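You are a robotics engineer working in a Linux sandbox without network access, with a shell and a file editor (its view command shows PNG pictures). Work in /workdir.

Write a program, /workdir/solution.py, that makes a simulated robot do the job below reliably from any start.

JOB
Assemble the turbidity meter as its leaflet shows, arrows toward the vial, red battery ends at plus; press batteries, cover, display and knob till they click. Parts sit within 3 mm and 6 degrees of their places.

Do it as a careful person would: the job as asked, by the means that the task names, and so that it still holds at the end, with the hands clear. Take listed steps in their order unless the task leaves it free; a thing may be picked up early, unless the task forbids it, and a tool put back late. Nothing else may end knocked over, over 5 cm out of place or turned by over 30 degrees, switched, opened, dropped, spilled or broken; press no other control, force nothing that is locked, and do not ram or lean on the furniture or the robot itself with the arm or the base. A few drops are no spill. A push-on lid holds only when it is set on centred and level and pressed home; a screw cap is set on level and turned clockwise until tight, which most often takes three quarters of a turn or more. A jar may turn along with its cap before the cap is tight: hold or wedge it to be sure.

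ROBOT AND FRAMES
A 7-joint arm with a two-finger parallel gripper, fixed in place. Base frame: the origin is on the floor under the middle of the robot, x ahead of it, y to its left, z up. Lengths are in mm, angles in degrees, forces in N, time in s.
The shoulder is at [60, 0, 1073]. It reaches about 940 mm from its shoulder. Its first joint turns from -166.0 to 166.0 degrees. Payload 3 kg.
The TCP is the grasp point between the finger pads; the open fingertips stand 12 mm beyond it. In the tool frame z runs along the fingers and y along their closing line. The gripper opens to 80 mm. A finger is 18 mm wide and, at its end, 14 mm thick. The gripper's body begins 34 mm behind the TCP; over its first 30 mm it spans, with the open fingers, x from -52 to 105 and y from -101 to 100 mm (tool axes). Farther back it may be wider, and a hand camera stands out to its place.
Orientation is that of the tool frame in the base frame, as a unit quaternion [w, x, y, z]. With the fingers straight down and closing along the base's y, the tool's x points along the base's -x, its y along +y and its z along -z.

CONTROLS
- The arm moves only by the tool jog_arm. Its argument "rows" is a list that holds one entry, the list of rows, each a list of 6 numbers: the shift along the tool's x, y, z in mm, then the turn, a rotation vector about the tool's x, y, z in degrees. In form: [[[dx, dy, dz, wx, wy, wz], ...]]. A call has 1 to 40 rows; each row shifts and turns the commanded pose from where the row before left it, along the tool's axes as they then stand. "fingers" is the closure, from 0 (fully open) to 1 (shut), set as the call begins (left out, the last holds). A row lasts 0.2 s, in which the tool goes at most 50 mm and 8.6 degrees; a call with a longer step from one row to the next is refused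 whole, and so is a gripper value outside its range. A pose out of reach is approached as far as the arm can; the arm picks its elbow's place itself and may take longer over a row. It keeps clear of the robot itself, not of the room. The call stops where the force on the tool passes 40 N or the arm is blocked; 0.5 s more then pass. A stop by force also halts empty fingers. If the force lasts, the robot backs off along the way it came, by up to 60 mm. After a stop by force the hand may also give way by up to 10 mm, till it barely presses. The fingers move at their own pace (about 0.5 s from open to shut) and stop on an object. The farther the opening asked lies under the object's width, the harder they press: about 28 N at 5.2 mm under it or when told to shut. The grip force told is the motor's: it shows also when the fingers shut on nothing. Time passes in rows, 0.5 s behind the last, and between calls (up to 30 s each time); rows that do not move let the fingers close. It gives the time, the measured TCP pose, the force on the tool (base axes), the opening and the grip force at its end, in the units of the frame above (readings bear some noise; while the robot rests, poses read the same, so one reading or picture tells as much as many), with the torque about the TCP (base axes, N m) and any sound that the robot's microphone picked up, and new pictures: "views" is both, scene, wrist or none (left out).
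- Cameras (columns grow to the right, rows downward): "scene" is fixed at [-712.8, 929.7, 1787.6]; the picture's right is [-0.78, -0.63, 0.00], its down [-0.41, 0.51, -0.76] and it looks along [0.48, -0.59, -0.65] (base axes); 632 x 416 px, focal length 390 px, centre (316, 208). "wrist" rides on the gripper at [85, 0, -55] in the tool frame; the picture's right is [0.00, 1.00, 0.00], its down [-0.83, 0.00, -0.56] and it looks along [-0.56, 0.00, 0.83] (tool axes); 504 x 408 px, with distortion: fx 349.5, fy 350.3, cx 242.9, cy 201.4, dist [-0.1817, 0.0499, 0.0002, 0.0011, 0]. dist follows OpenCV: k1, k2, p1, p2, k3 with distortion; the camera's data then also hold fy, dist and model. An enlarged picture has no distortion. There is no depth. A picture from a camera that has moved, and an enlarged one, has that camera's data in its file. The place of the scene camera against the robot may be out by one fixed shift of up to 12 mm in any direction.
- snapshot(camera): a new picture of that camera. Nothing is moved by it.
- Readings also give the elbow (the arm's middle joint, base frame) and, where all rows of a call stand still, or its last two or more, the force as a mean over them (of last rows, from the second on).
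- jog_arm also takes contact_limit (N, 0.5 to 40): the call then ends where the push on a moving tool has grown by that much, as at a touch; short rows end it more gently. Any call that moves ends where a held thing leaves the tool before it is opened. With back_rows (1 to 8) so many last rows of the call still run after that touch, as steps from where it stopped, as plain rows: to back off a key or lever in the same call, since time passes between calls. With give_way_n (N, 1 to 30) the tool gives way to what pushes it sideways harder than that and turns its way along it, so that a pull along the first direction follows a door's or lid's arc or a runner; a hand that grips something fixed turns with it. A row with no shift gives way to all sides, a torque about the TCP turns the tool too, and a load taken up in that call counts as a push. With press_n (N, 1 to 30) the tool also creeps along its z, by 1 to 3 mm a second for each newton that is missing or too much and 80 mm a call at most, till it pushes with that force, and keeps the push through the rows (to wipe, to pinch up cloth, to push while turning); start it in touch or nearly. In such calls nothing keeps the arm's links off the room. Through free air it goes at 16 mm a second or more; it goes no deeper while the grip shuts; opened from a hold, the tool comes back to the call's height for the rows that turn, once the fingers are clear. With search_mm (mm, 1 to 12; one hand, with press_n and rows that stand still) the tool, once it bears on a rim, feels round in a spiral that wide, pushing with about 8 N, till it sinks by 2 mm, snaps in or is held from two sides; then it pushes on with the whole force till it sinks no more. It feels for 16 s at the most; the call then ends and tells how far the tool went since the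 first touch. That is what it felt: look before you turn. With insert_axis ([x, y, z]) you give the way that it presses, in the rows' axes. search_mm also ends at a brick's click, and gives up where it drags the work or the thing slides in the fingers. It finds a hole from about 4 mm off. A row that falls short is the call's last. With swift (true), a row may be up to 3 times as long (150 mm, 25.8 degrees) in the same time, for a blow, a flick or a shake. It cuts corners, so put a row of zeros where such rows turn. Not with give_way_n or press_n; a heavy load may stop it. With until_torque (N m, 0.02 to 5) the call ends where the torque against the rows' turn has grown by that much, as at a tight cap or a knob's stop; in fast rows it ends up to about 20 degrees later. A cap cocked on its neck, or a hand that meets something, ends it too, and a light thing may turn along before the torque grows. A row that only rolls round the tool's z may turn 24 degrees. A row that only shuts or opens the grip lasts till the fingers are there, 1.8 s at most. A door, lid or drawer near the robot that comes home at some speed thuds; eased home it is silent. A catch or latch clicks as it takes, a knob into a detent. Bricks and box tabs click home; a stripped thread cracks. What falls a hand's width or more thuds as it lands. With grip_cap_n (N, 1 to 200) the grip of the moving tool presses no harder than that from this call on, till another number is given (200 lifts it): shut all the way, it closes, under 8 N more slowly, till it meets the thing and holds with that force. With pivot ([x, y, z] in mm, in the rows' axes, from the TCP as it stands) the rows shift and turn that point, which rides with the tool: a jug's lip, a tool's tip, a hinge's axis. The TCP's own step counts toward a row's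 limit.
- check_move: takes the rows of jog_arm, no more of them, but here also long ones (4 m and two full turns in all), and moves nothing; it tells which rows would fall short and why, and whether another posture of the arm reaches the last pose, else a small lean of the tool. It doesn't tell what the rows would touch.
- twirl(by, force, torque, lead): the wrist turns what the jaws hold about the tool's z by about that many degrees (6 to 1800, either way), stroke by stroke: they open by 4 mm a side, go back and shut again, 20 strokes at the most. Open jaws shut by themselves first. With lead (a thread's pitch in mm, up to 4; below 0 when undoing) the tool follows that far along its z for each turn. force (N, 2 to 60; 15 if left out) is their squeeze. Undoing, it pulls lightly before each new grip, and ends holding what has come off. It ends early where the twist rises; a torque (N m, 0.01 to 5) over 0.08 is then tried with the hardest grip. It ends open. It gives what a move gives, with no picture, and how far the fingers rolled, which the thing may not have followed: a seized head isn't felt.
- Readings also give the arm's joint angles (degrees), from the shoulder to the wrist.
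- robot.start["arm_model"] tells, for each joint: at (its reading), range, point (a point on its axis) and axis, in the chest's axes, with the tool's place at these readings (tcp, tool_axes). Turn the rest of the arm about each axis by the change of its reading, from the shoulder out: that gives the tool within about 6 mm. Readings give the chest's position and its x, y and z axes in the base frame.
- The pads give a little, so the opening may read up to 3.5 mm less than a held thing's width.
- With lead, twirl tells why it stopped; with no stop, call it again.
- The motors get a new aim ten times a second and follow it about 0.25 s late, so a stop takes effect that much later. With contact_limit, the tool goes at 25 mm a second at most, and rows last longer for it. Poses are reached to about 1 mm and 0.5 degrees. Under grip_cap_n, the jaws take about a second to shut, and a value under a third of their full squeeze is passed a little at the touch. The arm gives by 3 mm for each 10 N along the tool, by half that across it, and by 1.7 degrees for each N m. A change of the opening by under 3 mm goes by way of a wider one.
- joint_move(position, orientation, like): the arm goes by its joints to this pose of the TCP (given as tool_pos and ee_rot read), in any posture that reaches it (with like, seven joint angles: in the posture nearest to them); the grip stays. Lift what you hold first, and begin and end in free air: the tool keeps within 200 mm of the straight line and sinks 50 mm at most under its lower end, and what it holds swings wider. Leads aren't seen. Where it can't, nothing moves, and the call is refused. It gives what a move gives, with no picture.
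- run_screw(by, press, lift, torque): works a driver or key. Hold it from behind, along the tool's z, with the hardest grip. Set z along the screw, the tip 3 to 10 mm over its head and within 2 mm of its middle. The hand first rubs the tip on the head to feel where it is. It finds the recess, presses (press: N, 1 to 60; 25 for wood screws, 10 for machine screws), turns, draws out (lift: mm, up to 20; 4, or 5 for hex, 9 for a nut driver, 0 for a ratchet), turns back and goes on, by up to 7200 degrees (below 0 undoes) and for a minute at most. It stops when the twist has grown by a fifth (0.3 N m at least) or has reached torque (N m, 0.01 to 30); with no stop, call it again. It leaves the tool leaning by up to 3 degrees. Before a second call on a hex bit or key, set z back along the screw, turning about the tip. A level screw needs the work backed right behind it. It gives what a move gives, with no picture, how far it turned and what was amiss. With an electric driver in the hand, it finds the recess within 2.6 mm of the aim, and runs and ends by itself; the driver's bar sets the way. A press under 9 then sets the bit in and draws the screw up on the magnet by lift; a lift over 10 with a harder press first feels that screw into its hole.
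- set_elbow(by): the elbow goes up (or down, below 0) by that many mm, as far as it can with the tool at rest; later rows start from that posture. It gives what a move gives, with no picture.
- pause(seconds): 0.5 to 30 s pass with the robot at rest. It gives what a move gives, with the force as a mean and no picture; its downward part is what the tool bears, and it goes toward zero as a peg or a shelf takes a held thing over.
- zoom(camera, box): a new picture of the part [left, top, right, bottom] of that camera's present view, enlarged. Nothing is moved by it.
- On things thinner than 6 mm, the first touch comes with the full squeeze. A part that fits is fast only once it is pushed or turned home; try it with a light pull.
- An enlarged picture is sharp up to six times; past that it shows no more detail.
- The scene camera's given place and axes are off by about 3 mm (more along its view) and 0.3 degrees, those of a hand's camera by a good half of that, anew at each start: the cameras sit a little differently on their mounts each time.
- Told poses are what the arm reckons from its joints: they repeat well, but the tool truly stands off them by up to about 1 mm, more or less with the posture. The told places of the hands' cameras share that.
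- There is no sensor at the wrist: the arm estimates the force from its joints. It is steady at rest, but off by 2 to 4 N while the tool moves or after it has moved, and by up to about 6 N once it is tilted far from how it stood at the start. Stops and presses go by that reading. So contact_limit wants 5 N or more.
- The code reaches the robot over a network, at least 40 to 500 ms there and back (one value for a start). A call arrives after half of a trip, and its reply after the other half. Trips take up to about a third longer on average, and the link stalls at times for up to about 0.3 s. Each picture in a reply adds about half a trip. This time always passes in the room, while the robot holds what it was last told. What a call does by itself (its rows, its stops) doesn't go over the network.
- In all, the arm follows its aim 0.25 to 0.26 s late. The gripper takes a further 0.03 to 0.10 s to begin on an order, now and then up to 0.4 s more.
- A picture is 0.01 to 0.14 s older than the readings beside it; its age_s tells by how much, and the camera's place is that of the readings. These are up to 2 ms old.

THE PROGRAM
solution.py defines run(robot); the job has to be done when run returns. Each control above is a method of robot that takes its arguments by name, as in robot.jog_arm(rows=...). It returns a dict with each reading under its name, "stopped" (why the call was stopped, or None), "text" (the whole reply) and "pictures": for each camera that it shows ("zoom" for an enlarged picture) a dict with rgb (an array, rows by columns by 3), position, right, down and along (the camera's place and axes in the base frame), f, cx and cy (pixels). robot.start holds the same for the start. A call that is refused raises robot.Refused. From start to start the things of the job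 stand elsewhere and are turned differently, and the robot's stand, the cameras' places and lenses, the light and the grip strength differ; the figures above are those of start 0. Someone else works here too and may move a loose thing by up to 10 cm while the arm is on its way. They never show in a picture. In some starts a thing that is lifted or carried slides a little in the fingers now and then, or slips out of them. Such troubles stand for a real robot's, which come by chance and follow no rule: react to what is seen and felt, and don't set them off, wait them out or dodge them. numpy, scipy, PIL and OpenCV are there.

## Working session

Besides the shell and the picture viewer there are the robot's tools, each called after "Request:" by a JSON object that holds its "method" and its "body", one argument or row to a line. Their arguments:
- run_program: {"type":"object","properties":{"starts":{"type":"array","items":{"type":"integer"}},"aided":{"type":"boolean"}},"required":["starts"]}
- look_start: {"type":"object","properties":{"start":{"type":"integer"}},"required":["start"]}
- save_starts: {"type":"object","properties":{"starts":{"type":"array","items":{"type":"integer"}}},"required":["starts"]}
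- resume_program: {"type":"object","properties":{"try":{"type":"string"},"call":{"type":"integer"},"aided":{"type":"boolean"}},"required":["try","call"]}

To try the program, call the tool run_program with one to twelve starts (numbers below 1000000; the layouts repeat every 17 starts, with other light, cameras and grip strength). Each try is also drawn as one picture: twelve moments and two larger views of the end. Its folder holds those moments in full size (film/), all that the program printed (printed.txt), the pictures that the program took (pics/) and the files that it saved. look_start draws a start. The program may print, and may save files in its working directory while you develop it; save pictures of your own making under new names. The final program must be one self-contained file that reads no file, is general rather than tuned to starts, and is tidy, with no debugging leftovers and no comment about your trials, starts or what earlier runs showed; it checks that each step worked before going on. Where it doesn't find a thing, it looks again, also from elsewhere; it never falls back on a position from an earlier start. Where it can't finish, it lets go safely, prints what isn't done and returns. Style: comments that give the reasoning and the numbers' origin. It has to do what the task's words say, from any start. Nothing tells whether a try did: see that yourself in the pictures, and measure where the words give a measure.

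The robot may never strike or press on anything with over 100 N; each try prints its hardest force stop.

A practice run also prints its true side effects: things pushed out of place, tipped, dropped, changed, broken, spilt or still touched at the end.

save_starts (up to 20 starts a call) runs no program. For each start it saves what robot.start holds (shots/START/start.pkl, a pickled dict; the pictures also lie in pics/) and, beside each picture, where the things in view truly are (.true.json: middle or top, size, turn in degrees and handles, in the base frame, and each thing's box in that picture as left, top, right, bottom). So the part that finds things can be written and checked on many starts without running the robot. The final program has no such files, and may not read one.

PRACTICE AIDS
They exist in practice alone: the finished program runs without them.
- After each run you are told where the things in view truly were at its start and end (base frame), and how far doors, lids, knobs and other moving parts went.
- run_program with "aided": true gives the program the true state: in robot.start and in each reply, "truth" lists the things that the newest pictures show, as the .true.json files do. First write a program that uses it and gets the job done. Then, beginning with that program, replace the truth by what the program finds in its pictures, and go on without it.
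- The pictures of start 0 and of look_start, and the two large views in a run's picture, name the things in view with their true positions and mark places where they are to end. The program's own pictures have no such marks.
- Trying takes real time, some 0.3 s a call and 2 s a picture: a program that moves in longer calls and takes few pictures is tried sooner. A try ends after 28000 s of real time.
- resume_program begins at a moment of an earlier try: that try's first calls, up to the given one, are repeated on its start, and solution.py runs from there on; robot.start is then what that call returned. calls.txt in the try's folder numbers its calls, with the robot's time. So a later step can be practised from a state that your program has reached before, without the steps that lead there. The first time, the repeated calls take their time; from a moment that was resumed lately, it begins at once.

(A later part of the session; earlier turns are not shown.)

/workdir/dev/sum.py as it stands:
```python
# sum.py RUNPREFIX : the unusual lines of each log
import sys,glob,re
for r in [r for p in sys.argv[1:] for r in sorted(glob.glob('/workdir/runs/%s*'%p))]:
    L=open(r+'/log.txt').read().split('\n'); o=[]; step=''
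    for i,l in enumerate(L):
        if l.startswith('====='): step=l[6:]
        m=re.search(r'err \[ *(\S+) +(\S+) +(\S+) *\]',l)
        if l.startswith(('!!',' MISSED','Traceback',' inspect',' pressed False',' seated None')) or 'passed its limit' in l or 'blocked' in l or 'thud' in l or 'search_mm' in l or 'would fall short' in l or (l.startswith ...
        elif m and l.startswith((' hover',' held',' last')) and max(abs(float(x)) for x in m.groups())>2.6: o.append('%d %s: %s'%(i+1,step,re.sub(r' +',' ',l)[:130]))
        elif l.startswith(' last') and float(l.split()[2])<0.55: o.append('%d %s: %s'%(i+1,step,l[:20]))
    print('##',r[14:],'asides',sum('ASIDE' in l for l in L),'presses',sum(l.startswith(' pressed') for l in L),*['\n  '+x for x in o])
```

Request:
{"method": "run_program", "body": {
  "starts": [126,127,128,129,130,131],
  "aided": true
}}

```text
start 126: the program ran to its end; ended at 642 s after 296 calls; force stops 0; side effects: none; picture: runs/021_start126/film.png
truly, at the start (base frame, mm): lamp block middle [342.0, 582.0, 758.0], turned 175.0 degrees; sensor block middle [247.0, 571.0, 758.0], turned 155.0 degrees; sensor block middle [253.0, 693.0, 758.0], turned -161.0 degrees; lens block middle [327.0, 486.0, 758.0], turned -124.0 degrees; sealed sample vial middle [587.0, 390.0, 769.0], turned -163.0 degrees; light hood middle [786.0, 415.0, 762.0], turned -89.0 degrees; green battery middle [629.0, 233.0, 747.0], turned 3.0 degrees; green battery middle [540.0, 271.0, 747.0], turned -157.0 degrees; battery cover middle [497.0, 370.0, 747.0], turned 64.0 degrees; display module middle [404.0, 463.0, 747.0], turned 8.0 degrees; zero knob middle [762.0, 468.0, 748.0], turned -155.0 degrees; battery rest middle [617.0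, 312.0, 743.0], turned -55.0 degrees
truly, at the end (base frame, mm): lamp block middle [342.0, 582.0, 758.0], turned 175.0 degrees; sensor block middle [247.0, 571.0, 758.0], turned 155.0 degrees; sensor block middle [253.0, 693.0, 758.0], turned -161.0 degrees; lens block middle [327.0, 486.0, 758.0], turned -124.0 degrees; sealed sample vial middle [587.0, 390.0, 769.0], turned -163.0 degrees; light hood middle [786.0, 415.0, 762.0], turned -89.0 degrees; battery cover middle [548.0, 469.0, 773.0], turned 135.0 degrees; display module middle [409.0, 425.0, 753.0], turned -45.0 degrees; battery rest middle [617.0, 312.0, 743.0], turned -55.0 degrees; leaflet middle [595.0, 665.0, 873.0], turned -46.0 degrees
display: the display is not in the fingers; looking again.
Not done: display, knob, lens, lamp, side sensor, through sensor, vial, hood, because the display is not in the fingers.

start 127: the program ran to its end; ended at 1550 s after 711 calls; force stops 0; side effects: none; picture: runs/021_start127/film.png
truly, at the start (base frame, mm): lamp block middle [439.0, 432.0, 758.0], turned 154.0 degrees; sensor block middle [241.0, 647.0, 758.0], turned 145.0 degrees; sensor block middle [312.0, 568.0, 758.0], turned 140.0 degrees; lens block middle [252.0, 563.0, 758.0], turned -22.0 degrees; sealed sample vial middle [619.0, 453.0, 769.0], turned -20.0 degrees; light hood middle [760.0, 368.0, 762.0], turned -14.0 degrees; green battery middle [694.0, 339.0, 747.0], turned 98.0 degrees; green battery middle [547.0, 306.0, 747.0], turned -60.0 degrees; battery cover middle [494.0, 380.0, 747.0], turned 22.0 degrees; display module middle [336.0, 485.0, 747.0], turned 91.0 degrees; battery rest middle [614.0, 282.0, 743.0], turned -45.0 degrees
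truly, at the end (base frame, mm): lamp block middle [439.0, 432.0, 758.0], turned 154.0 degrees; sensor block middle [241.0, 647.0, 758.0], turned 145.0 degrees; sensor block middle [312.0, 568.0, 758.0], turned 140.0 degrees; lens block middle [448.0, 553.0, 774.0], turned -45.0 degrees; sealed sample vial middle [619.0, 453.0, 769.0], turned -20.0 degrees; battery cover middle [548.0, 469.0, 773.0], turned -45.0 degrees; display module middle [465.0, 592.0, 773.0], turned -45.0 degrees; zero knob middle [526.0, 529.0, 774.0], turned 175.0 degrees; leaflet middle [622.0, 645.0, 873.0], turned -45.0 degrees; battery rest middle [614.0, 282.0, 743.0], turned -45.0 degrees
rear battery: the battery is not in the fingers; looking again.
front battery: the battery is not in the fingers; looking again.
display: the display is not in the fingers; looking again.
lens: the lens block is not in the fingers; looking again.
lens: the lens block is not where it was; looking again.
lens: the lens block is not where it was; looking again.
lens: the lens block is not where it was; looking again.
lens: the lens block is not where it was; looking again.
lens: the lens block is not where it was; looking again.
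lens: the lens block is not where it was; looking again.
lens: the lens block is not where it was; looking again.
Not done: lens, lamp, side sensor, through sensor, vial, hood, because the lens block is not where it was.

start 128: the program ran to its end; ended at 2431 s after 1172 calls; force stops 1, the hardest at 45 N; side effects: none; picture: runs/021_start128/film.png
truly, at the start (base frame, mm): lamp block middle [307.0, 483.0, 758.0], turned 156.0 degrees; sensor block middle [329.0, 621.0, 758.0], turned 10.0 degrees; sensor block middle [291.0, 584.0, 758.0], turned -112.0 degrees; lens block middle [262.0, 459.0, 758.0], turned -15.0 degrees; sealed sample vial middle [586.0, 316.0, 769.0], turned -35.0 degrees; light hood middle [685.0, 186.0, 762.0], turned 149.0 degrees; green battery middle [537.0, 119.0, 747.0], turned 22.0 degrees; green battery middle [565.0, 264.0, 747.0], turned 142.0 degrees; battery cover middle [723.0, 270.0, 747.0], turned 71.0 degrees; display module middle [465.0, 238.0, 747.0], turned -89.0 degrees; zero knob middle [346.0, 402.0, 748.0], turned 87.0 degrees; battery rest middle [579.0, 176.0, 743.0], turned -45.0 degrees
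truly, at the end (base frame, mm): lamp block middle [393.0, 463.0, 766.0], turned -45.0 degrees; sensor block middle [373.0, 317.0, 758.0], turned -135.0 degrees; sensor block middle [455.0, 453.0, 766.0], turned -135.0 degrees; lens block middle [410.0, 445.0, 766.0], turned -45.0 degrees; sealed sample vial middle [586.0, 316.0, 769.0], turned -35.0 degrees; light hood middle [685.0, 186.0, 762.0], turned 149.0 degrees; battery cover middle [513.0, 363.0, 773.0], turned 135.0 degrees; display module middle [429.0, 486.0, 773.0], turned -45.0 degrees; zero knob middle [491.0, 423.0, 774.0], turned 95.0 degrees; battery rest middle [579.0, 176.0, 743.0], turned -45.0 degrees; leaflet middle [590.0, 534.0, 873.0], turned -45.0 degrees
rear battery: the battery is not in the fingers; looking again.
front battery: the battery is not in the fingers; looking again.
display: the display is not in the fingers; looking again.
lens: the lens block is not in the fingers; looking again.
lens: the lens block is not in the fingers; looking again.
lamp: the lamp block is not in the fingers; looking again.
side sensor: the sensor block is not in the fingers; looking again.
side sensor: the arm did not get there; looking again.
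side sensor: the sensor block would not go in; looking again.
side sensor: the arm did not get there; looking again.
side sensor: the arm did not get there; looking again.
side sensor: the arm did not get there; looking again.
side sensor: the sensor block would not go in; looking again.
side sensor: the arm did not get there; looking again.
Not done: side sensor, through sensor, vial, hood, because the arm did not get there.

start 129: the program ran to its end; ended at 1576 s after 770 calls; force stops 0; side effects: none; picture: runs/021_start129/film.png
truly, at the start (base frame, mm): lamp block middle [338.0, 538.0, 758.0], turned 66.0 degrees; sensor block middle [358.0, 371.0, 758.0], turned -132.0 degrees; sensor block middle [437.0, 494.0, 758.0], turned -56.0 degrees; lens block middle [372.0, 688.0, 758.0], turned 165.0 degrees; sealed sample vial middle [697.0, 292.0, 769.0], turned -51.0 degrees; light hood middle [444.0, 310.0, 762.0], turned -168.0 degrees; green battery middle [666.0, 93.0, 747.0], turned -1.0 degrees; green battery middle [749.0, 274.0, 747.0], turned 42.0 degrees; battery cover middle [572.0, 228.0, 747.0], turned -157.0 degrees; display module middle [355.0, 484.0, 747.0], turned 21.0 degrees; zero knob middle [275.0, 506.0, 748.0], turned -53.0 degrees; leaflet middle [661.0, 534.0, 873.0], turned -45.0 degrees; battery rest middle [650.0, 176.0, 743.0], turned -45.0 degrees
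truly, at the end (base frame, mm): lamp block middle [338.0, 538.0, 758.0], turned 66.0 degrees; sensor block middle [358.0, 371.0, 758.0], turned -132.0 degrees; sensor block middle [437.0, 494.0, 758.0], turned -56.0 degrees; lens block middle [483.0, 448.0, 774.0], turned 134.0 degrees; sealed sample vial middle [697.0, 292.0, 769.0], turned -51.0 degrees; light hood middle [444.0, 310.0, 762.0], turned -168.0 degrees; battery cover middle [583.0, 363.0, 773.0], turned 135.0 degrees; display module middle [500.0, 486.0, 773.0], turned -45.0 degrees; zero knob middle [561.0, 423.0, 774.0], turned -54.0 degrees; leaflet middle [661.0, 534.0, 873.0], turned -45.0 degrees; battery rest middle [650.0, 176.0, 743.0], turned -45.0 degrees
rear battery: the battery is not in the fingers; looking again.
display: the display is not in the fingers; looking again.
display: the display is not where it was; looking again.
knob: the knob is not in the fingers; looking again.
lens: the lens block is not in the fingers; looking again.
lens: the lens block is not where it was; looking again.
lens: the lens block is not where it was; looking again.
lens: the lens block is not where it was; looking again.
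lens: the lens block is not where it was; looking again.
lens: the lens block is not where it was; looking again.
lens: the lens block is not where it was; looking again.
lens: the lens block is not where it was; looking again.
Not done: lens, lamp, side sensor, through sensor, vial, hood, because the lens block is not where it was.

start 130: the program ran to its end; ended at 1351 s after 573 calls; force stops 0; side effects: none; picture: runs/021_start130/film.png
truly, at the start (base frame, mm): lamp block middle [372.0, 656.0, 758.0], turned -126.0 degrees; sensor block middle [439.0, 405.0, 758.0], turned -41.0 degrees; sensor block middle [373.0, 580.0, 758.0], turned 140.0 degrees; sealed sample vial middle [608.0, 409.0, 769.0], turned 91.0 degrees; light hood middle [365.0, 436.0, 762.0], turned -44.0 degrees; green battery middle [557.0, 237.0, 747.0], turned 168.0 degrees; green battery middle [697.0, 274.0, 747.0], turned 33.0 degrees; battery cover middle [540.0, 364.0, 747.0], turned 117.0 degrees; display module middle [325.0, 624.0, 747.0], turned 9.0 degrees; battery rest middle [614.0, 283.0, 743.0], turned -56.0 degrees; leaflet middle [611.0, 626.0, 873.0], turned -47.0 degrees
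truly, at the end (base frame, mm): lamp block middle [372.0, 656.0, 758.0], turned -126.0 degrees; sensor block middle [439.0, 405.0, 758.0], turned -41.0 degrees; sensor block middle [373.0, 580.0, 758.0], turned 140.0 degrees; lens block middle [358.0, 772.0, 758.0], turned -60.0 degrees; sealed sample vial middle [608.0, 409.0, 769.0], turned 91.0 degrees; light hood middle [365.0, 436.0, 762.0], turned -44.0 degrees; battery cover middle [548.0, 469.0, 773.0], turned 135.0 degrees; display module middle [465.0, 592.0, 773.0], turned -45.0 degrees; zero knob middle [515.0, 542.0, 774.0], turned 37.0 degrees; leaflet middle [611.0, 626.0, 873.0], turned -47.0 degrees; battery rest middle [614.0, 283.0, 743.0], turned -56.0 degrees
front battery: the battery is not in the fingers; looking again.
display: the display is not in the fingers; looking again.
knob: the knob is not in the fingers; looking again.
knob: no grip on the knob is clear; looking again.
knob: no grip on the knob is clear; looking again.
knob: no grip on the knob is clear; looking again.
knob: no grip on the knob is clear; looking again.
knob: no grip on the knob is clear; looking again.
knob: no grip on the knob is clear; looking again.
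knob: no grip on the knob is clear; looking again.
Not done: knob, lens, lamp, side sensor, through sensor, vial, hood, because no grip on the knob is clear.

start 131: the program ran to its end; ended at 1388 s after 685 calls; force stops 0; side effects: none; picture: runs/021_start131/film.png
truly, at the start (base frame, mm): lamp block middle [426.0, 385.0, 758.0], turned 167.0 degrees; sensor block middle [331.0, 472.0, 758.0], turned -128.0 degrees; sensor block middle [310.0, 416.0, 758.0], turned -62.0 degrees; lens block middle [265.0, 471.0, 758.0], turned 87.0 degrees; sealed sample vial middle [595.0, 400.0, 769.0], turned -22.0 degrees; light hood middle [490.0, 239.0, 762.0], turned -113.0 degrees; green battery middle [592.0, 249.0, 753.0], turned 72.0 degrees; green battery middle [643.0, 210.0, 747.0], turned -111.0 degrees; battery cover middle [530.0, 330.0, 747.0], turned -64.0 degrees; display module middle [315.0, 742.0, 747.0], turned 134.0 degrees; battery rest middle [579.0, 247.0, 743.0], turned -45.0 degrees
truly, at the end (base frame, mm): lamp block middle [426.0, 385.0, 758.0], turned 167.0 degrees; sensor block middle [331.0, 472.0, 758.0], turned -128.0 degrees; sensor block middle [310.0, 416.0, 758.0], turned -62.0 degrees; lens block middle [412.0, 518.0, 774.0], turned 135.0 degrees; sealed sample vial middle [595.0, 400.0, 769.0], turned -22.0 degrees; light hood middle [490.0, 239.0, 762.0], turned -113.0 degrees; battery cover middle [513.0, 434.0, 773.0], turned -45.0 degrees; display module middle [429.0, 557.0, 773.0], turned -45.0 degrees; zero knob middle [491.0, 494.0, 774.0], turned -62.0 degrees; leaflet middle [612.0, 579.0, 873.0], turned -44.0 degrees; battery rest middle [577.0, 248.0, 743.0], turned -46.0 degrees
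rear battery: the battery is not in the fingers; looking again.
cover: the cover is not where it was; looking again.
knob: the knob is not in the fingers; looking again.
lens: the lens block is not in the fingers; looking again.
lens: the lens block is not where it was; looking again.
lens: the lens block is not where it was; looking again.
lens: the lens block is not where it was; looking again.
lens: the lens block is not where it was; looking again.
lens: the lens block is not where it was; looking again.
lens: the lens block is not where it was; looking again.
lens: the lens block is not where it was; looking again.
Not done: lens, lamp, side sensor, through sensor, vial, hood, because the lens block is not where it was.
```

```bash
cd /workdir; for r in 126 127 129 130 131; do python dev/sum.py 021_start$r | cut -c1-190 | awk '{k=$0; sub(/^ *[0-9]+ /,"",k); gsub(/#[0-9]+/,"",k); k=substr(k,1,42); if(c[k]++<2) print}'; done; tail -n 22 runs/021_start126/log.txt | cut -c1-200
```

```text
## 021_start126 asides 7 presses 2 
  114 display: !! INJECT display [-79. 28. 32.] 
  118 display: !! SETBACK in assemble the display is not in the fingers 
  135 display:  inspect display #52 [-85, 0, 13] z axis [-0.27 -0.96 -0. ] err [ 0.89 -0.16 -0.16] yaw 0 tilt 90 
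  139 display:  171 would fall short: row 11 (row 11: joint 5 at its end (1 ... reaches the last pose from here; it does with the tool turned by [6.0, 6.0, 12.0] degrees about the base axes)
  140 display:  172 would fall short: row 11 (row 11: joint 5 at its end (1 ... reaches the last pose from here; it does with the tool turned by [6.0, 6.0, 12.0] degrees about the base axes)
  141 display:  173 would fall short: row 11 (row 11: joint 5 at its end (1 ... reaches the last pose from here; it does with the tool turned by [6.0, 6.0, 12.0] degrees about the base axes)
  142 display:  174 would fall short: row 11 (row 11: joint 5 at its end (1 ... reaches the last pose from here; it does with the tool turned by [6.0, 6.0, 12.0] degrees about the base axes)
  143 display:  175 would fall short: row 11 (row 11: joint 5 at its end (1 ... reaches the last pose from here; it does with the tool turned by [6.0, 6.0, 12.0] degrees about the base axes)
  144 display:  176 would fall short: row 11 (row 11: joint 5 at its end (1 ... reaches the last pose from here; it does with the tool turned by [6.0, 6.0, 12.0] degrees about the base axes)
  145 display:  177 would fall short: row 11 (row 11: joint 5 at its end (1 ... reaches the last pose from here; it does with the tool turned by [6.0, 6.0, 12.0] degrees about the base axes)
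  146 display:  178 would fall short: row 10, 11 (row 10: joint 5 at its en ... reaches the last pose from here; it does with the tool turned by [5.0, 5.0, 13.0] degrees about the base axes)
  147 display:  179 would fall short: row 10, 11 (row 10: joint 5 at its en ... reaches the last pose from here; it does with the tool turned by [5.0, 5.0, 13.0] degrees about the base axes)
  148 display:  180 would fall short: row 11 (row 11: joint 5 at its end (1 ... reaches the last pose from here; it does with the tool turned by [6.0, 6.0, 12.0] degrees about the base axes)
  149 display:  181 would fall short: row 10, 11 (row 10: joint 5 at its en ... reaches the last pose from here; it does with the tool turned by [5.0, 5.0, 13.0] degrees about the base axes)
  150 display:  182 would fall short: row 11 (row 11: joint 5 at its end (1 ... reaches the last pose from here; it does with the tool turned by [6.0, 6.0, 12.0] degrees about the base axes)
  151 display:  183 would fall short: row 10, 11 (row 10: joint 5 at its en ... reaches the last pose from here; it does with the tool turned by [5.0, 5.0, 13.0] degrees about the base axes)
  152 display:  184 would fall short: row 10, 11 (row 10: joint 5 at its en ... reaches the last pose from here; it does with the tool turned by [5.0, 5.0, 13.0] degrees about the base axes)
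  153 display:  185 would fall short: row 10, 11 (row 10: joint 5 at its en ... reaches the last pose from here; it does with the tool turned by [5.0, 5.0, 13.0] degrees about the base axes)
  173 display:  200 would fall short: row 8, 9 (row 8: joint 5 at its end ( ... reaches the last pose from here; it does with the tool turned by [5.0, 5.0, 13.0] degrees about the base axes)
  174 display:  201 would fall short: row 8, 9 (row 8: joint 5 at its end ( ... reaches the last pose from here; it does with the tool turned by [5.0, 5.0, 13.0] degrees about the base axes)
  194 display:  216 would fall short: row 12 (row 12: joint 5 at its end (1 ... reaches the last pose from here; it does with the tool turned by [5.0, 5.0, 13.0] degrees about the base axes)
  195 display:  217 would fall short: row 12 (row 12: joint 5 at its end (1 ... reaches the last pose from here; it does with the tool turned by [5.0, 5.0, 13.0] degrees about the base axes)
  215 display:  232 would fall short: row 12 (row 12: joint 5 at its end (1 ... reaches the last pose from here; it does with the tool turned by [5.0, 5.0, 13.0] degrees about the base axes)
  216 display:  233 would fall short: row 12 (row 12: joint 5 at its end (1 ... reaches the last pose from here; it does with the tool turned by [5.0, 5.0, 13.0] degrees about the base axes)
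  236 display:  248 would fall short: row 11, 12 (row 11: joint 5 at its en ... reaches the last pose from here; it does with the tool turned by [5.0, 5.0, 13.0] degrees about the base axes)
  237 display:  249 would fall short: row 11, 12 (row 11: joint 5 at its en ... reaches the last pose from here; it does with the tool turned by [5.0, 5.0, 13.0] degrees about the base axes)
  257 display:  264 would fall short: row 11, 12 (row 11: joint 5 at its en ... reaches the last pose from here; it does with the tool turned by [5.0, 5.0, 13.0] degrees about the base axes)
  258 display:  265 would fall short: row 12 (row 12: joint 5 at its end (1 ... reaches the last pose from here; it does with the tool turned by [5.0, 5.0, 13.0] degrees about the base axes)
  278 display:  280 would fall short: row 12 (row 12: joint 5 at its end (1 ... reaches the last pose from here; it does with the tool turned by [5.0, 5.0, 13.0] degrees about the base axes)
  279 display:  281 would fall short: row 11, 12 (row 11: joint 5 at its en ... reaches the last pose from here; it does with the tool turned by [5.0, 5.0, 13.0] degrees about the base axes)
## 021_start127 asides 8 presses 2 
  31 rear battery: !! INJECT battery [67. 13. 26.] 
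  35 rear battery: !! SETBACK in assemble the battery is not in the fingers 
  56 rear battery:  inspect battery #34 [263, 12, -19] z axis [-0. -0. 1.] err [ 0.54 -1.07 -0.47] yaw -0 tilt 9 
  58 rear battery:  MISSED [('green battery', [66.0, 13.0, -3.0], 6)] 
  83 front battery: !! INJECT battery [ 67. -13. 26.] 
  87 front battery: !! SETBACK in assemble the battery is not in the fingers 
  105 front battery:  MISSED [('green battery', [67.0, -13.0, -2.0], 10)] 
  153 display: !! INJECT display [-79. 20. 51.] 
  157 display: !! SETBACK in assemble the display is not in the fingers 
  169 display:  inspect display #74 [-77, -6, 13] z axis [-0.68 -0.74 0. ] err [ 0.28 -0.34 -0.57] yaw 0 tilt 90 
  179 display:  last #76 0.51 err [ 
  248 lens: !! INJECT lens block [-64. -30. 71.] 
  252 lens: !! SETBACK in assemble the lens block is not in the fingers 
  264 lens:  inspect lens block #102 [-64, -11, 8] z axis [0.54 0.54 0.65] err [ 0.2 0.19 -0.21] yaw 180 tilt 50 
  277 lens: !! SETBACK in measure_loose the lens block is not where it was 
  294 lens:  inspect lens block #121 [-64, -11, 9] z axis [0.54 0.53 0.65] err [ 0.2 0.15 -0.04] yaw 180 tilt 50 
  307 lens: !! SETBACK in measure_loose the lens block is not where it was 
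  324 lens:  inspect lens block #140 [-64, -11, 9] z axis [0.54 0.53 0.65] err [ 0.26 0.33 -0.1 ] yaw -180 tilt 50 
  443 lens:  inspect lens block #216 [-64, -11, 8] z axis [0.54 0.54 0.65] err [ 0.33 0.16 -0.16] yaw 180 tilt 50 
## 021_start129 asides 9 presses 2 
  31 rear battery: !! INJECT battery [66. 13. 38.] 
  35 rear battery: !! SETBACK in assemble the battery is not in the fingers 
  56 rear battery:  inspect battery #33 [247, 54, -19] z axis [0. 0. 1.] err [-0.27 -1.03 0.07] yaw 0 tilt 9 
  58 rear battery:  MISSED [('green battery', [67.0, 14.0, -4.0], 11)] 
  157 display: !! INJECT display [-79. 28. 32.] 
  161 display: !! SETBACK in assemble the display is not in the fingers 
  173 display:  inspect display #64 [-57, 29, 10] z axis [ 0.12 -0.11 0.99] err [-0.21 -0.13 0.07] yaw 1 tilt 8 
  181 display: !! SETBACK in measure_loose the display is not where it was 
  198 display:  inspect display #79 [-27, -14, 7] z axis [-0. 0. 1.] err [ 0.39 0.05 -0.03] yaw -1 tilt 0 
  234 knob: !! INJECT knob [ 9. 27. 38.] 
  238 knob: !! SETBACK in assemble the knob is not in the fingers 
  250 knob:  inspect knob #97 [9, 28, 8] z axis [0. 0. 1.] err [-0.29 0.07 -0.98] yaw 0 tilt 0 
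  290 lens: !! INJECT lens block [-64. -30. 75.] 
  294 lens: !! SETBACK in assemble the lens block is not in the fingers 
  306 lens:  inspect lens block #119 [-64, -11, 8] z axis [0.55 0.51 0.66] err [ 0.36 -0.35 0.32] yaw -0 tilt 49 
  318 lens: !! SETBACK in measure_loose the lens block is not where it was 
  335 lens:  inspect lens block #138 [-64, -11, 8] z axis [0.55 0.51 0.66] err [ 0.29 -0.32 0.23] yaw 0 tilt 49 
  348 lens: !! SETBACK in measure_loose the lens block is not where it was 
  365 lens:  inspect lens block #157 [-64, -10, 8] z axis [0.55 0.51 0.66] err [ 0.37 -0.31 0.46] yaw -0 tilt 49 
## 021_start130 asides 11 presses 2 
  60 front battery: !! INJECT battery [ 66. -13. 38.] 
  64 front battery: !! SETBACK in assemble the battery is not in the fingers 
  82 front battery:  MISSED [('green battery', [66.0, -13.0, -3.0], 7)] 
  150 display: !! INJECT display [-79. 28. 33.] 
  154 display: !! SETBACK in assemble the display is not in the fingers 
  166 display:  inspect display #59 [-80, -9, 7] z axis [ 0. 0. -1.] err [ 0.85 0.24 -0.42] yaw -180 tilt 180 
  263 knob: !! INJECT knob [ 9. 26. 55.] 
  267 knob: !! SETBACK in assemble the knob is not in the fingers 
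  279 knob:  inspect knob #90 [-8, 29, 8] z axis [-0. 0. -1.] err [ 0.98 0.61 -0.4 ] yaw 0 tilt 180 
  284 knob: !! SETBACK in assemble no grip on the knob is clear 
  301 knob:  inspect knob #104 [-8, 29, 8] z axis [ 0. -0. -1.] err [ 1.11 0.41 -0.41] yaw 0 tilt 180 
  307 knob: !! SETBACK in assemble no grip on the knob is clear 
  324 knob:  inspect knob #118 [-8, 29, 8] z axis [-0. 0. -1.] err [ 1.04 0.29 -0.4 ] yaw 0 tilt 180 
## 021_start131 asides 7 presses 2 
  30 rear battery: !! INJECT battery [67. 13. 51.] 
  34 rear battery: !! SETBACK in assemble the battery is not in the fingers 
  55 rear battery:  inspect battery #33 [316, -65, -19] z axis [0. 0. 1.] err [ 0.21 0.05 -0.93] yaw 0 tilt 9 
  57 rear battery:  MISSED [('green battery', [66.0, 14.0, -3.0], 19)] 
  103 cover: !! SETBACK in measure_loose the cover is not where it was 
  126 cover:  held #52 [-0.92 -0.04 0.08] [-0.05 0.68 -0.03] err [ 1.06 -2.7 -1.47] yaw 180 tilt 0 
  170 knob: !! INJECT knob [ 9. 27. 37.] 
  174 knob: !! SETBACK in assemble the knob is not in the fingers 
  186 knob:  inspect knob #72 [9, 27, 9] z axis [0.02 0.01 1. ] err [ 0.28 -1.78 -0.7 ] yaw 0 tilt 0 
  227 lens: !! INJECT lens block [-64. -14. 46.] 
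  231 lens: !! SETBACK in assemble the lens block is not in the fingers 
  243 lens:  inspect lens block #94 [-64, -11, 9] z axis [0.57 0.57 0.59] err [ 0.88 -1.13 -0.25] yaw -1 tilt 54 
  256 lens: !! SETBACK in measure_loose the lens block is not where it was 
  273 lens:  inspect lens block #113 [-63, -11, 9] z axis [0.57 0.57 0.59] err [ 0.94 -1.1 -0.24] yaw -1 tilt 54 
  286 lens: !! SETBACK in measure_loose the lens block is not where it was 
  303 lens:  inspect lens block #132 [-64, -11, 9] z axis [0.57 0.57 0.6 ] err [ 0.79 -1.01 -0.32] yaw -1 tilt 54 
  363 lens:  inspect lens block #170 [-63, -11, 9] z axis [0.57 0.57 0.6 ] err [ 0.99 -1.09 -0.26] yaw -0 tilt 54 
===== display
 ASIDE display
   280 would fall short: row 12 (row 12: joint 5 at its end (1 is at the shoulder); short by 60.0 mm and 3.0 degrees; no clear posture reaches the last pose from here; it does with the tool turned by 
   281 would fall short: row 11, 12 (row 11: joint 5 at its end (1 is at the shoulder); short by 0.0 mm and 5.0 degrees; no clear posture reaches the last pose from here; it does with the tool turned 
 plan display [0, -130, -13] w 44 o 56 cost 0.0+50.8 yaw 180->180 lean 0->0 drop 0 [  -0. -130.  -13.] up 0.0
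   283 r3 {'fingers': 0.3} 618.5 [409.2, 424.3, 803.4] [-0.9, 2.2, -1.3] 55.6 [36, 27, 12, 126, -12, 27, -165] 
   284 r5  620.5 [409.1, 424.1, 815.8] [-1.8, 1.1, 1.8] 55.6 [35, 26, 13, 126, -12, 28, -166] 
 hover display #77 [ 0.09 -0.28  0.  ] err [ 0.36 -0.35 -0.17] yaw -0 tilt 90
   286 r4 {'contact_limit': 8.0} 623.7 [409.3, 423.8, 783.1] [-0.3, -0.9, 0.3] 55.6 [37, 30, 12, 125, -14, 25, -164] 
 last #78 1.00 err [ 0.36 -0.35 -0.17] yaw -0 tilt 90
   288 r6 {'contact_limit': 8.0} 626.7 [410.0, 423.7, 753.9] [1.3, 1.5, 0.7] 55.6 [37, 34, 10, 124, -16, 22, -162] 
   289 r3 {'fingers': 1.0} 628.4 [410.0, 423.7, 753.9] [1.1, 1.5, 1.2] 43.8 [37, 34, 10, 124, -16, 22, -162] 
 seen [-0.1  -0.04 -0.25] 0.2
 held #79 [0. 0. 0.] [0. 0. 0.] err [ 0.65 -0.65 -0.17] yaw -0 tilt 90
   291 r9  631.8 [409.5, 424.1, 779.4] [0.6, 0.1, -0.2] 43.8 [37, 31, 11, 125, -14, 24, -164] 
 seen [-0.16 -0.05 -0.22] 0.2
 held #80 [0. 0. 0.] [0. 0. 0.] err [ 1.16 -0.25  0.33] yaw -1 tilt 90
   293 r8 {'contact_limit': 8.0} 635.1 [410.0, 424.7, 753.9] [-0.3, 2.3, 2.7] 43.8 [38, 34, 10, 124, -16, 22, -162] 
   294 r3 {'fingers': 0.37} 636.9 [409.9, 424.6, 752.9] [0.4, 0.6, 0.7] 49.7 [38, 35, 10, 124, -16, 22, -162] 
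   295 r7  639.2 [409.6, 423.8, 802.9] [1.5, 0.3, 0.8] 49.7 [35, 27, 14, 126, -14, 27, -164] 
 done not yet
   296 r9  641.9 [409.1, 424.2, 915.5] [-0.4, 2.3, 0.4] 49.7 [32, 13, 17, 127, -6, 40, -169] 
```

```bash
cd /workdir; python dev/sum.py 021_start128 | cut -c1-200; grep -n -B12 -A3 -m1 'did not get there' runs/021_start128/log.txt | cut -c1-260
```

```text
## 021_start128 asides 0 presses 2 
  30 rear battery: !! INJECT battery [67. 13. 38.] 
  34 rear battery: !! SETBACK in assemble the battery is not in the fingers 
  55 rear battery:  inspect battery #33 [175, -33, -19] z axis [-0. 0. 1.] err [ 1.56 -1.04 0.98] yaw 0 tilt 9 
  57 rear battery:  MISSED [('green battery', [66.0, 12.0, -4.0], 12)] 
  82 front battery: !! INJECT battery [ 67. -13. 38.] 
  86 front battery: !! SETBACK in assemble the battery is not in the fingers 
  104 front battery:  MISSED [('green battery', [66.0, -13.0, -5.0], 9)] 
  151 display: !! INJECT display [-79. 28. 32.] 
  155 display: !! SETBACK in assemble the display is not in the fingers 
  167 display:  inspect display #73 [-80, 28, 7] z axis [ 0. -0. 1.] err [ 1.26 0.47 -0.05] yaw 0 tilt 0 
  194 display:  268 r3 {'press_n': 20, 'search_mm': 3.5} 597.0 [430.5, 485. ... opped in row 3: it sank and bears again, or is held from two sides; the commanded pose is now the measured one 
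  231 lens: !! INJECT lens block [-64. -14. 71.] 
  235 lens: !! SETBACK in assemble the lens block is not in the fingers 
  252 lens:  inspect lens block #106 [-64, -14, 18] z axis [ 0. -0. 1.] err [ 1.25 0.23 18.87] yaw 179 tilt 0 
  254 lens:  MISSED [('lens block', [-65.0, -15.0, -1.0], 0)] 
  265 lens:  hover lens block #111 [ 1.15 1.04 -0. ] err [ 2.41 1.26 18.87] yaw -178 tilt 0 
  267 lens:  last #112 0.59 err [ 2.41 1.26 18.87] yaw -178 tilt 0 
  270 lens: !! SETBACK in assemble the lens block is not in the fingers 
  288 lens:  MISSED [('lens block', [-65.0, -15.0, -1.0], 0)] 
  305 lamp: !! INJECT lamp block [-89. -29. 75.] 
  309 lamp: !! SETBACK in assemble the lamp block is not in the fingers 
  321 lamp:  inspect lamp block #141 [-90, -30, 18] z axis [-0. 0. 1.] err [0.98 0.52 0.86] yaw -0 tilt 0 
  358 side sensor: !! INJECT sensor block [-37. 23. 51.] 
  362 side sensor: !! SETBACK in assemble the sensor block is not in the fingers 
  383 side sensor:  inspect sensor block #168 [-246, 53, -8] z axis [-0. 0. 1.] err [1.26 0.47 0.9 ] yaw 1 tilt 0 
  388 side sensor:  inspect sensor block #172 [-37, 23, 18] z axis [-0. 0. -1.] err [ 1.02 -0.57 18.86] yaw 179 tilt 0 
  390 side sensor:  MISSED [('sensor block', [-38.0, 23.0, -1.0], 0)] 
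  410 side sensor: !! SETBACK in assemble the arm did not get there 
  438 side sensor:  inspect sensor block #198 [1, -130, -8] z axis [-0. -0. 1.] err [ 1.05 -0.21 0.84] yaw -0 tilt 0 
  443 side sensor:  inspect sensor block #202 [-37, 23, 18] z axis [-0. 0. -1.] err [ 0.88 -0.36 18.86] yaw 179 tilt 0 
  445 side sensor:  MISSED [('sensor block', [-38.0, 23.0, -1.0], 0)] 
  471 side sensor:  681 r3 {'press_n': 9, 'search_mm': 3.5} 1424.8 [457.8, 448. ... .3] [1.7, 2.3, 7.5] 21.4 [63, 32, -15, 115, 15, 33, 84] the tool went since the first touch: [1.1, -2.1, -0.1] 
  478 side sensor:  687 r3 {'press_n': 9, 'search_mm': 3.5} 1446.0 [455.6, 449. ... 5.2] [0.6, 0.6, 9.0] 21.4 [63, 32, -14, 116, 14, 33, 84] the tool went since the first touch: [0.5, -2.5, 0.0] 
  485 side sensor:  693 r3 {'press_n': 9, 'search_mm': 3.5} 1467.0 [451.7, 453. ... 1] [2.1, -2.1, 8.5] 21.4 [62, 32, -13, 115, 13, 33, 84] the tool went since the first touch: [-2.6, 0.5, -0.1] 
  487 side sensor: !! SETBACK in assemble the sensor block would not go in 
  511 side sensor:  inspect sensor block #230 [0, -130, -8] z axis [-0. 0. 1.] err [0.97 0.43 0.86] yaw -0 tilt 0 
  516 side sensor:  inspect sensor block #234 [-37, 23, 18] z axis [-0. 0. -1.] err [ 0.85 -0.01 18.86] yaw 179 tilt 0 
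  518 side sensor:  MISSED [('sensor block', [-38.0, 23.0, -1.0], 0)] 
  538 side sensor: !! SETBACK in assemble the arm did not get there 
  562 side sensor:  inspect sensor block #256 [1, -129, -8] z axis [0. 0. 1.] err [1. 0.67 0.83] yaw -0 tilt 0 
  567 side sensor:  inspect sensor block #260 [-37, 23, 18] z axis [-0. 0. -1.] err [ 1.83 -0.06 18.87] yaw 179 tilt 0 
  569 side sensor:  MISSED [('sensor block', [-38.0, 22.0, -1.0], 0)] 
  587 side sensor:  865 r19 1788.3 [457.1, 455.1, 819.9] [-1.3, -0.4, 4.1] 21.6 ... ol passed its limit at 45 N (the readings are from after the stop); the commanded pose is now the measured one 
  588 side sensor: !! SETBACK in assemble the arm did not get there 
  615 side sensor:  inspect sensor block #286 [1, -130, -8] z axis [-0. -0. 1.] err [0.73 0.36 0.84] yaw -0 tilt 0 
  620 side sensor:  inspect sensor block #290 [-37, 23, 18] z axis [-0. 0. -1.] err [ 1.82 -0.23 18.86] yaw 179 tilt 0 
  622 side sensor:  MISSED [('sensor block', [-38.0, 22.0, -1.0], 0)] 
  642 side sensor: !! SETBACK in assemble the arm did not get there 
  666 side sensor:  inspect sensor block #312 [0, -130, -8] z axis [0. 0. 1.] err [0.96 0.13 0.8 ] yaw -0 tilt 0 
  671 side sensor:  inspect sensor block #316 [-37, 24, 18] z axis [ 0. 0. -1.] err [ 1.73 0.24 18.86] yaw 180 tilt 0 
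  673 side sensor:  MISSED [('sensor block', [-38.0, 22.0, -1.0], 0)] 
  699 side sensor:  1054 r3 {'press_n': 9, 'search_mm': 3.5} 2176.3 [455.4, 453 ... 115, 12, 33, -93] the tool went since the first touch: [-2.2, -0.7, -0.1] stops so far: 1, the hardest at 45 N 
  706 side sensor:  1060 r3 {'press_n': 9, 'search_mm': 3.5} 2197.2 [453.3, 452 ...  115, 9, 33, -91] the tool went since the first touch: [-2.4, -0.4, -0.1] stops so far: 1, the hardest at 45 N 
  713 side sensor:  1066 r3 {'press_n': 9, 'search_mm': 3.5} 2218.0 [456.9, 451 ... 7, 115, 7, 33, -90] the tool went since the first touch: [0.6, -2.6, 0.0] stops so far: 1, the hardest at 45 N 
  715 side sensor: !! SETBACK in assemble the sensor block would not go in 
  743 side sensor:  inspect sensor block #348 [1, -131, -8] z axis [-0. -0. 1.] err [ 1.03 -0.16 0.83] yaw -0 tilt 0 
  748 side sensor:  inspect sensor block #352 [-37, 23, 18] z axis [-0. 0. -1.] err [ 1.31 -0.2 18.86] yaw 180 tilt 0 
  750 side sensor:  MISSED [('sensor block', [-38.0, 22.0, -1.0], 0)] 
  769 side sensor: !! SETBACK in assemble the arm did not get there
398-   567 r3 {'fingers': 0.57} 1173.4 [418.5, 469.7, 867.0] [-1.3, -0.9, 1.1] 34.5 [93, 30, -39, 119, 15, 35, 70] 
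399-   568 r11  1176.2 [329.9, 621.2, 840.4] [-0.9, -2.7, 1.5] 34.5 [84, 41, -20, 96, 18, 45, 44] 
400- hover sensor block #177 [-0.02 -0.35 -0.  ] err [1.24 0.11 0.9 ] yaw 0 tilt 0
401-   570 r5 {'contact_limit': 8.0} 1179.1 [330.3, 620.7, 793.2] [-1.7, -1.2, 1.2] 34.5 [84, 46, -20, 95, 21, 42, 43] 
402- last #178 0.97 err [1.24 0.11 0.9 ] yaw 0 tilt 0
403-   572 r4 {'contact_limit': 8.0} 1180.7 [330.1, 621.8, 779.0] [-0.9, -1.7, 2.0] 34.5 [83, 48, -19, 94, 21, 41, 43] 
404-   573 r3 {'fingers': 1.0} 1182.1 [330.0, 621.9, 779.2] [-0.8, -0.4, 2.3] 21.3 [83, 48, -19, 94, 22, 41, 43] 
405- seen [-0.17  0.16 -0.25] 0.5
406- held #179 [0. 0. 0.] [0. 0. 0.] err [ 1.11 -0.17  0.9 ] yaw 0 tilt 1
407-   575 r40  1191.1 [457.6, 453.1, 824.3] [-4.9, -1.7, 15.6] 21.3 [42, 30, 6, 115, -4, 33, -172] 
408-   576 r19  1195.5 [457.6, 454.1, 821.7] [-3.1, -4.5, 23.9] 21.3 [43, 31, 4, 115, -5, 33, -172] 
409-   577 r19  1200.0 [456.7, 452.8, 820.9] [-4.3, -4.6, 24.9] 21.3 [42, 31, 5, 115, -5, 33, -173] 
410:!! SETBACK in assemble the arm did not get there
411-   579 r16  1205.1 [372.7, 316.9, 795.7] [-1.5, 0.9, 1.1] 21.3 [40, 17, 4, 146, -4, 16, -176] 
412-   580 r8  1207.3 [374.7, 318.0, 803.9] [-0.4, -1.1, 0.5] 21.3 [38, 16, 5, 146, -6, 17, -175] 
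413- seen [-1.73 -0.01 -1.87] -1.8
```

```bash
cd /workdir; sed -n '149,156p;168,200p' runs/021_start128/log.txt | cut -c1-250; echo; sed -n '232,239p;251,280p' runs/021_start129/log.txt | cut -c1-250; cat dev/sim.py
```

```text
 seen [ 2.76  0.   -1.54] 6.2
 held #64 [0. 0. 0.] [0. 0. 0.] err [1.2  0.42 0.85] yaw -0 tilt 0
!! INJECT display [-79.  28.  32.]
   208 r23  489.5 [430.0, 486.0, 799.3] [1.1, -2.5, 1.4] 43.5 [57, 34, -4, 113, 4, 32, 4] 
   209 r2 {'fingers': 0.39} 490.7 [429.6, 486.0, 798.7] [-0.7, -1.4, 0.7] 48.5 [57, 34, -4, 113, 4, 32, 4] 
   210 r3 {'fingers': 1.0} 492.4 [430.0, 485.8, 798.8] [-1.0, -0.2, 1.2] 0.0 [57, 34, -4, 113, 4, 32, 4] 
!! SETBACK in assemble the display is not in the fingers
   211 r5  494.0 [430.1, 485.6, 856.3] [-0.4, -1.7, 1.2] 0.0 [57, 27, -4, 114, 3, 38, 5] 
survey 9 [('disp', -80, 28, 7), ('knob', -79, -90, -18), ('lamp', -163, -59, -8), ('batt', 247, -85, -23), ('sens', -246, 54, -8), ('sens', -247, 1, -8), ('vial', 153, 18, 3), ('hood', 314, -3, -4), ('lens', -178, -108, -8)] leaflet [  1.9   81.95 -2
===== display
   240 set_elbow [442.3, 490.4, 880.2] [43, 25, 9, 115, -13, 35, -133] None
   243 r28  560.7 [401.2, 456.7, 874.6] [-0.1, -0.2, -0.9] 79.8 [67, 18, -13, 130, 6, 22, 4] 
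   246 r15  564.6 [448.2, 448.0, 874.3] [-1.9, 0.4, 1.0] 79.8 [42, 22, 5, 120, 12, 33, -77] 
   249 r25  570.6 [393.0, 503.4, 874.8] [-0.5, -2.3, 0.4] 79.8 [91, 29, -34, 116, 10, 37, 77] 
 seated #77 None
 plan display [-80, 28, 7] w 44 o 56 cost 0.0+0.0 yaw 0->-0 lean 0->0 drop 0  
   252 r3 {'fingers': 0.3} 572.4 [393.0, 503.4, 874.8] [-0.5, -1.9, 0.0] 55.8 [91, 29, -34, 116, 10, 37, 77] 
   253 r16  576.2 [429.8, 486.2, 844.1] [-1.1, 0.8, 1.3] 55.8 [66, 30, -13, 113, 10, 37, 0] 
 hover display #78 [0.53 0.42 0.  ] err [ 1.79  0.89 -0.05] yaw 0 tilt 0
   255 r5 {'contact_limit': 8.0} 579.1 [430.3, 486.9, 797.9] [0.6, -1.1, 2.3] 55.8 [65, 35, -12, 112, 14, 33, -1] 
 last #79 0.72 err [ 1.79  0.89 -0.05] yaw 0 tilt 0
   257 r4 {'contact_limit': 8.0} 580.8 [430.0, 486.2, 781.9] [0.5, -0.5, 1.5] 55.8 [64, 37, -11, 112, 14, 31, -2] 
   258 r3 {'fingers': 1.0} 582.2 [430.3, 486.1, 782.2] [-0.7, -1.2, 1.3] 43.6 [65, 37, -12, 112, 14, 31, -1] 
 seen [ 6.12 -1.03 -4.72] 2.6
 held #80 [0. 0. 0.] [0. 0. 0.] err [ 1.95  0.73 -0.05] yaw 0 tilt 0
   260 r20  587.1 [429.4, 484.7, 799.3] [0.5, -1.4, 0.7] 43.6 [65, 35, -12, 113, 13, 33, 0] 
 seen [ 2.24 -0.01 -2.34] 1.3
 held #81 [ 2.24 -0.01 -2.34] [-0.05  1.27  0.04] err [2.03 1.29 0.05] yaw 0 tilt 0
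 meter [-0.27 -0.07 -0.01]
   263 r3 {'contact_limit': 8.0} 589.0 [431.1, 486.1, 787.2] [-0.1, -2.7, 1.4] 43.6 [64, 36, -11, 113, 13, 30, -1] 
   264 r2 {'contact_limit': 8.0} 590.1 [431.2, 486.0, 788.1] [-0.3, -1.4, -0.7] 43.6 [64, 36, -11, 113, 13, 30, -1] 
   265 r2 {'contact_limit': 8.0} 591.1 [431.1, 486.0, 788.0] [-0.5, 0.2, 1.3] 43.6 [65, 36, -12, 113, 13, 30, -1] 
   266 r2 {'contact_limit': 8.0} 592.1 [431.1, 486.1, 788.1] [-1.0, -0.1, 1.0] 43.6 [65, 36, -12, 113, 13, 30, -1] 
   267 r5 {'contact_limit': 8.0} 593.5 [431.5, 486.9, 785.8] [-0.5, -1.8, 3.6] 43.6 [65, 37, -12, 113, 13, 29, -1] stopped in row 4: TOUCH
   268 r3 {'press_n': 20, 'search_mm': 3.5} 597.0 [430.5, 485.9, 781.0] [-1.2, -1.9, 2.8] 43.6 [64, 37, -11, 112, 13, 30, -1] the tool went since the first touch: [-1.1, -1.1, -4.7] heard: snap stopped in row 3: it sank and bears again, or is held fr
   269 r3 {'fingers': 0.37} 598.4 [430.5, 485.9, 781.0] [-0.9, -1.5, 0.9] 49.6 [64, 37, -11, 112, 13, 30, -1] 
   270 r7  600.5 [430.5, 486.4, 830.7] [-0.9, -1.9, 1.7] 49.6 [65, 31, -12, 113, 11, 35, 0] 
 seated #83 [-0.08  0.22  0.43]
 done err [ 1.42 -0.21  0.88] yaw 0 tilt 0
===== knob
 plan knob [-79, -90, -18] w 19 o 31 cost 0.0+0.0 yaw 38->45 lean 0->0 drop 0  

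 seen [-1.66 -0.24  0.71] 0.6
 held #88 [0. 0. 0.] [0. 0. 0.] err [-0.39 -1.07 -0.01] yaw 0 tilt 0
!! INJECT knob [ 9. 27. 38.]
   293 r26  630.5 [562.2, 422.7, 804.3] [0.1, 0.5, 1.6] 18.8 [50, 40, -10, 101, 11, 38, -56] 
   294 r2 {'fingers': 0.7} 631.6 [560.9, 423.0, 803.3] [0.6, -0.2, 1.4] 23.9 [50, 40, -10, 101, 11, 38, -56] 
   295 r3 {'fingers': 1.0} 633.1 [560.9, 423.0, 803.3] [0.9, -0.1, 1.4] 0.0 [50, 40, -10, 101, 11, 38, -56] 
!! SETBACK in assemble the knob is not in the fingers
   296 r5  634.8 [561.3, 422.9, 856.4] [-1.0, -0.8, -0.5] 0.0 [50, 34, -11, 102, 9, 43, -55] 
survey 8 [('knob', 9, 28, 8), ('sens', -130, -10, -8), ('lamp', -230, -50, -8), ('batt', 246, -85, -23), ('sens', -99, -153, -8), ('vial', 198, 31, 3), ('lens', -312, 81, -8), ('hood', 6, -136, -4)] leaflet [  0.83  81.44 -22.99]
===== knob
   327 r28  696.2 [531.7, 393.0, 875.0] [-1.6, 0.9, 0.7] 80.0 [54, 24, -13, 120, 15, 26, -16] 
   330 r14  700.2 [579.0, 384.8, 874.3] [-1.7, 0.6, -0.7] 80.0 [32, 30, 2, 106, 12, 42, -89] 
   333 r25  706.5 [523.4, 440.3, 874.8] [0.9, 1.7, 0.4] 80.0 [79, 34, -36, 109, 16, 39, 60] 
 seated #101 None
 plan knob [9, 28, 8] w 19 o 31 cost 0.0+0.0 yaw 40->45 lean 0->0 drop 0  
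   336 r3 {'fingers': 0.61} 709.0 [523.4, 440.3, 874.8] [0.5, 1.5, 0.5] 31.2 [79, 34, -36, 109, 16, 39, 60] 
   337 r22  714.1 [561.3, 422.8, 846.0] [0.9, 0.2, -0.5] 31.2 [48, 35, -9, 102, 7, 42, -49] 
 hover knob #102 [0.09 0.01 0.  ] err [-0.2   0.08 -0.98] yaw 0 tilt 0
   339 r5 {'contact_limit': 8.0} 717.2 [561.6, 422.8, 798.9] [0.2, 0.6, 1.7] 31.2 [47, 40, -7, 101, 8, 38, -49] 
 last #103 1.00 err [-0.2   0.08 -0.98] yaw 0 tilt 0
   341 r4 {'contact_limit': 8.0} 719.0 [562.0, 423.2, 782.8] [1.9, 0.4, 1.6] 31.2 [47, 42, -7, 101, 8, 36, -49] 
   342 r3 {'fingers': 1.0} 720.7 [562.0, 423.2, 783.0] [2.2, 0.1, 1.6] 19.0 [47, 42, -7, 101, 8, 36, -49] 
 seen [-0.55 -0.18 -0.14] 0.1
 held #104 [0. 0. 0.] [0. 0. 0.] err [ 0.01  0.06 -0.98] yaw 0 tilt 0
   344 r20  725.7 [561.5, 422.1, 803.1] [-0.9, 0.7, 0.5] 19.0 [46, 40, -6, 102, 7, 37, -54] 
 seen [-0.85 -0.15  0.02] 0.4
 held #105 [0. 0. 0.] [0. 0. 0.] err [ 0.53 -0.02 -0.88] yaw 0 tilt 0
 meter [ 0.16 -0.1  -0.02]
   347 r3 {'contact_limit': 8.0} 727.8 [561.5, 422.2, 794.1] [-1.1, 0.7, 1.8] 19.0 [46, 41, -6, 101, 7, 37, -54] 
   348 r2 {'contact_limit': 8.0} 728.9 [561.8, 423.3, 794.0] [0.4, 0.7, 3.1] 19.0 [46, 41, -6, 101, 6, 37, -54] 
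   349 r2 {'contact_limit': 8.0} 730.0 [561.8, 423.0, 794.1] [0.1, 0.7, 2.8] 19.0 [46, 41, -6, 101, 6, 37, -54] 
   350 r6 {'contact_limit': 8.0} 731.9 [561.5, 423.4, 781.9] [-0.6, 0.1, 6.0] 18.8 [46, 42, -6, 101, 7, 36, -54] heard: snap
   351 r3 {'fingers': 0.68} 733.4 [561.0, 422.8, 780.9] [1.1, 1.2, 2.0] 24.9 [46, 42, -6, 101, 7, 36, -54] 
   352 r7  735.5 [561.4, 422.5, 830.6] [-1.0, 0.6, 1.2] 24.9 [46, 37, -6, 102, 5, 40, -53] 
 seated #107 [ 0.09 -0.05 -0.42]
 done err [ 0.44 -0.38 -0.01] yaw 0 tilt 0
===== lens
 plan lens block [-312, 81, -8] w 12 o 18 cost 1.6+0.0 yaw 31->0 lean 0->0 drop 0  
# offline planning of whole layouts with true poses; sim.py [shake seed count]
from env import *
from multiprocessing import Pool
cv2.setNumThreads(1)
def layouts():
    if not os.path.exists('lay.pkl'): pickle.dump([survey(i)[1:] for i in range(17)],open('lay.pkl','wb'))
    return pickle.load(open('lay.pkl','rb'))
class FakeArm:
    def can_follow(s,*a): return True
    def lift_elbow(s): pass
    aim=np.eye(4)
    def set_opening(s,w): pass
    def go(s,*a,**k): pass
    def wipe(s,sh,f): s.log.append(sh.round())
class Sim(Assembler):
    def __init__(s,i):
        tr,M=layouts()[i]; s.meter=M; s.arm=FakeArm(); s.fitted={}; s.held=None; s.spurned=[]; s.log=s.arm.log=[]; s.loose=[]
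        for t in tr:
            if t['name']=='leaflet':
                c=apply(inverse(M),t['centre']); s.leaflet=M@pose((c[0],c[1]-92.6-1.5,-23),turn(x=-35))
            elif t['name'] in KN: s.loose.append(Thing(KN[t['name']],pose(t['centre'],turn(z=t['yaw']))))
        s.at=pose(apply(M,[0,-80,200]),hand_rotation(s.ahead))
    def way(s,target,pts,thing):
        if plan_way(s.at,target,s.space(thing),pts,s.meter,thing is not None) is None: s.log.append('NOWAY')
        s.at=target
    def pick(s,thing,goals,nimble=False):
        p=s.choose(thing,goals,nimble)
        if p is None: return None
        g,goal=p; thing.where=g.where; s.way(raised(g.tool(g.where),62),hand_points(g.opening),None); s.at=g.tool(g.where)
        pts=np.vstack([hand_points(g.width),apply(g.hold,np.vstack([x.surface(5) for x in thing.kind.solids]))])
        s.way(raised(g.tool(goal.where),goal.drop+(25 if nimble else 30+20*(thing.kind is HOOD))),pts,thing); s.held=thing
        if nimble: s.log.append('%s%s lean %.0f>%.0f roll %.0f off %.0f d%d'%(thing.kind.name[:4],apply(inverse(s.meter),thing.where[:3,3])[:2].round().astype(int),angle_between(g.tool(g.where)[:3,2],-UP),angle_between(g.tool(goal.where)[:3,2],-UP),math.degrees(g.tool(g.where)[2,1]),g.hold[0,3],goal.drop))
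        return goal
    def set_down(s,goal): s.held.where=goal.where; s.held=None
    def go(s):
        for st in STEPS:
            for n in range(8):
                try: goal=s.fetch(st)
                except Setback as e: s.log.append('FAIL %s %s'%(st.name,[apply(inverse(s.meter),t.where[:3,3])[:2].round() for t in s.loose if t.kind is st.kind])); return
                if goal is not None: s.loose.remove(s.held); s.held=None; s.fitted[st]=Thing(st.kind,s.meter@st.place); break
            else: s.log.append('LOOP '+st.name); return
def one(i):
    s=Sim(i); t0=time.time(); n=len(s.loose); s.go(); return i,n,'%.0fs'%(time.time()-t0),*s.log
if __name__=='__main__':
    layouts()
    with Pool(2) as P:
        for r in P.imap(one,range(17)): print(*r)
```

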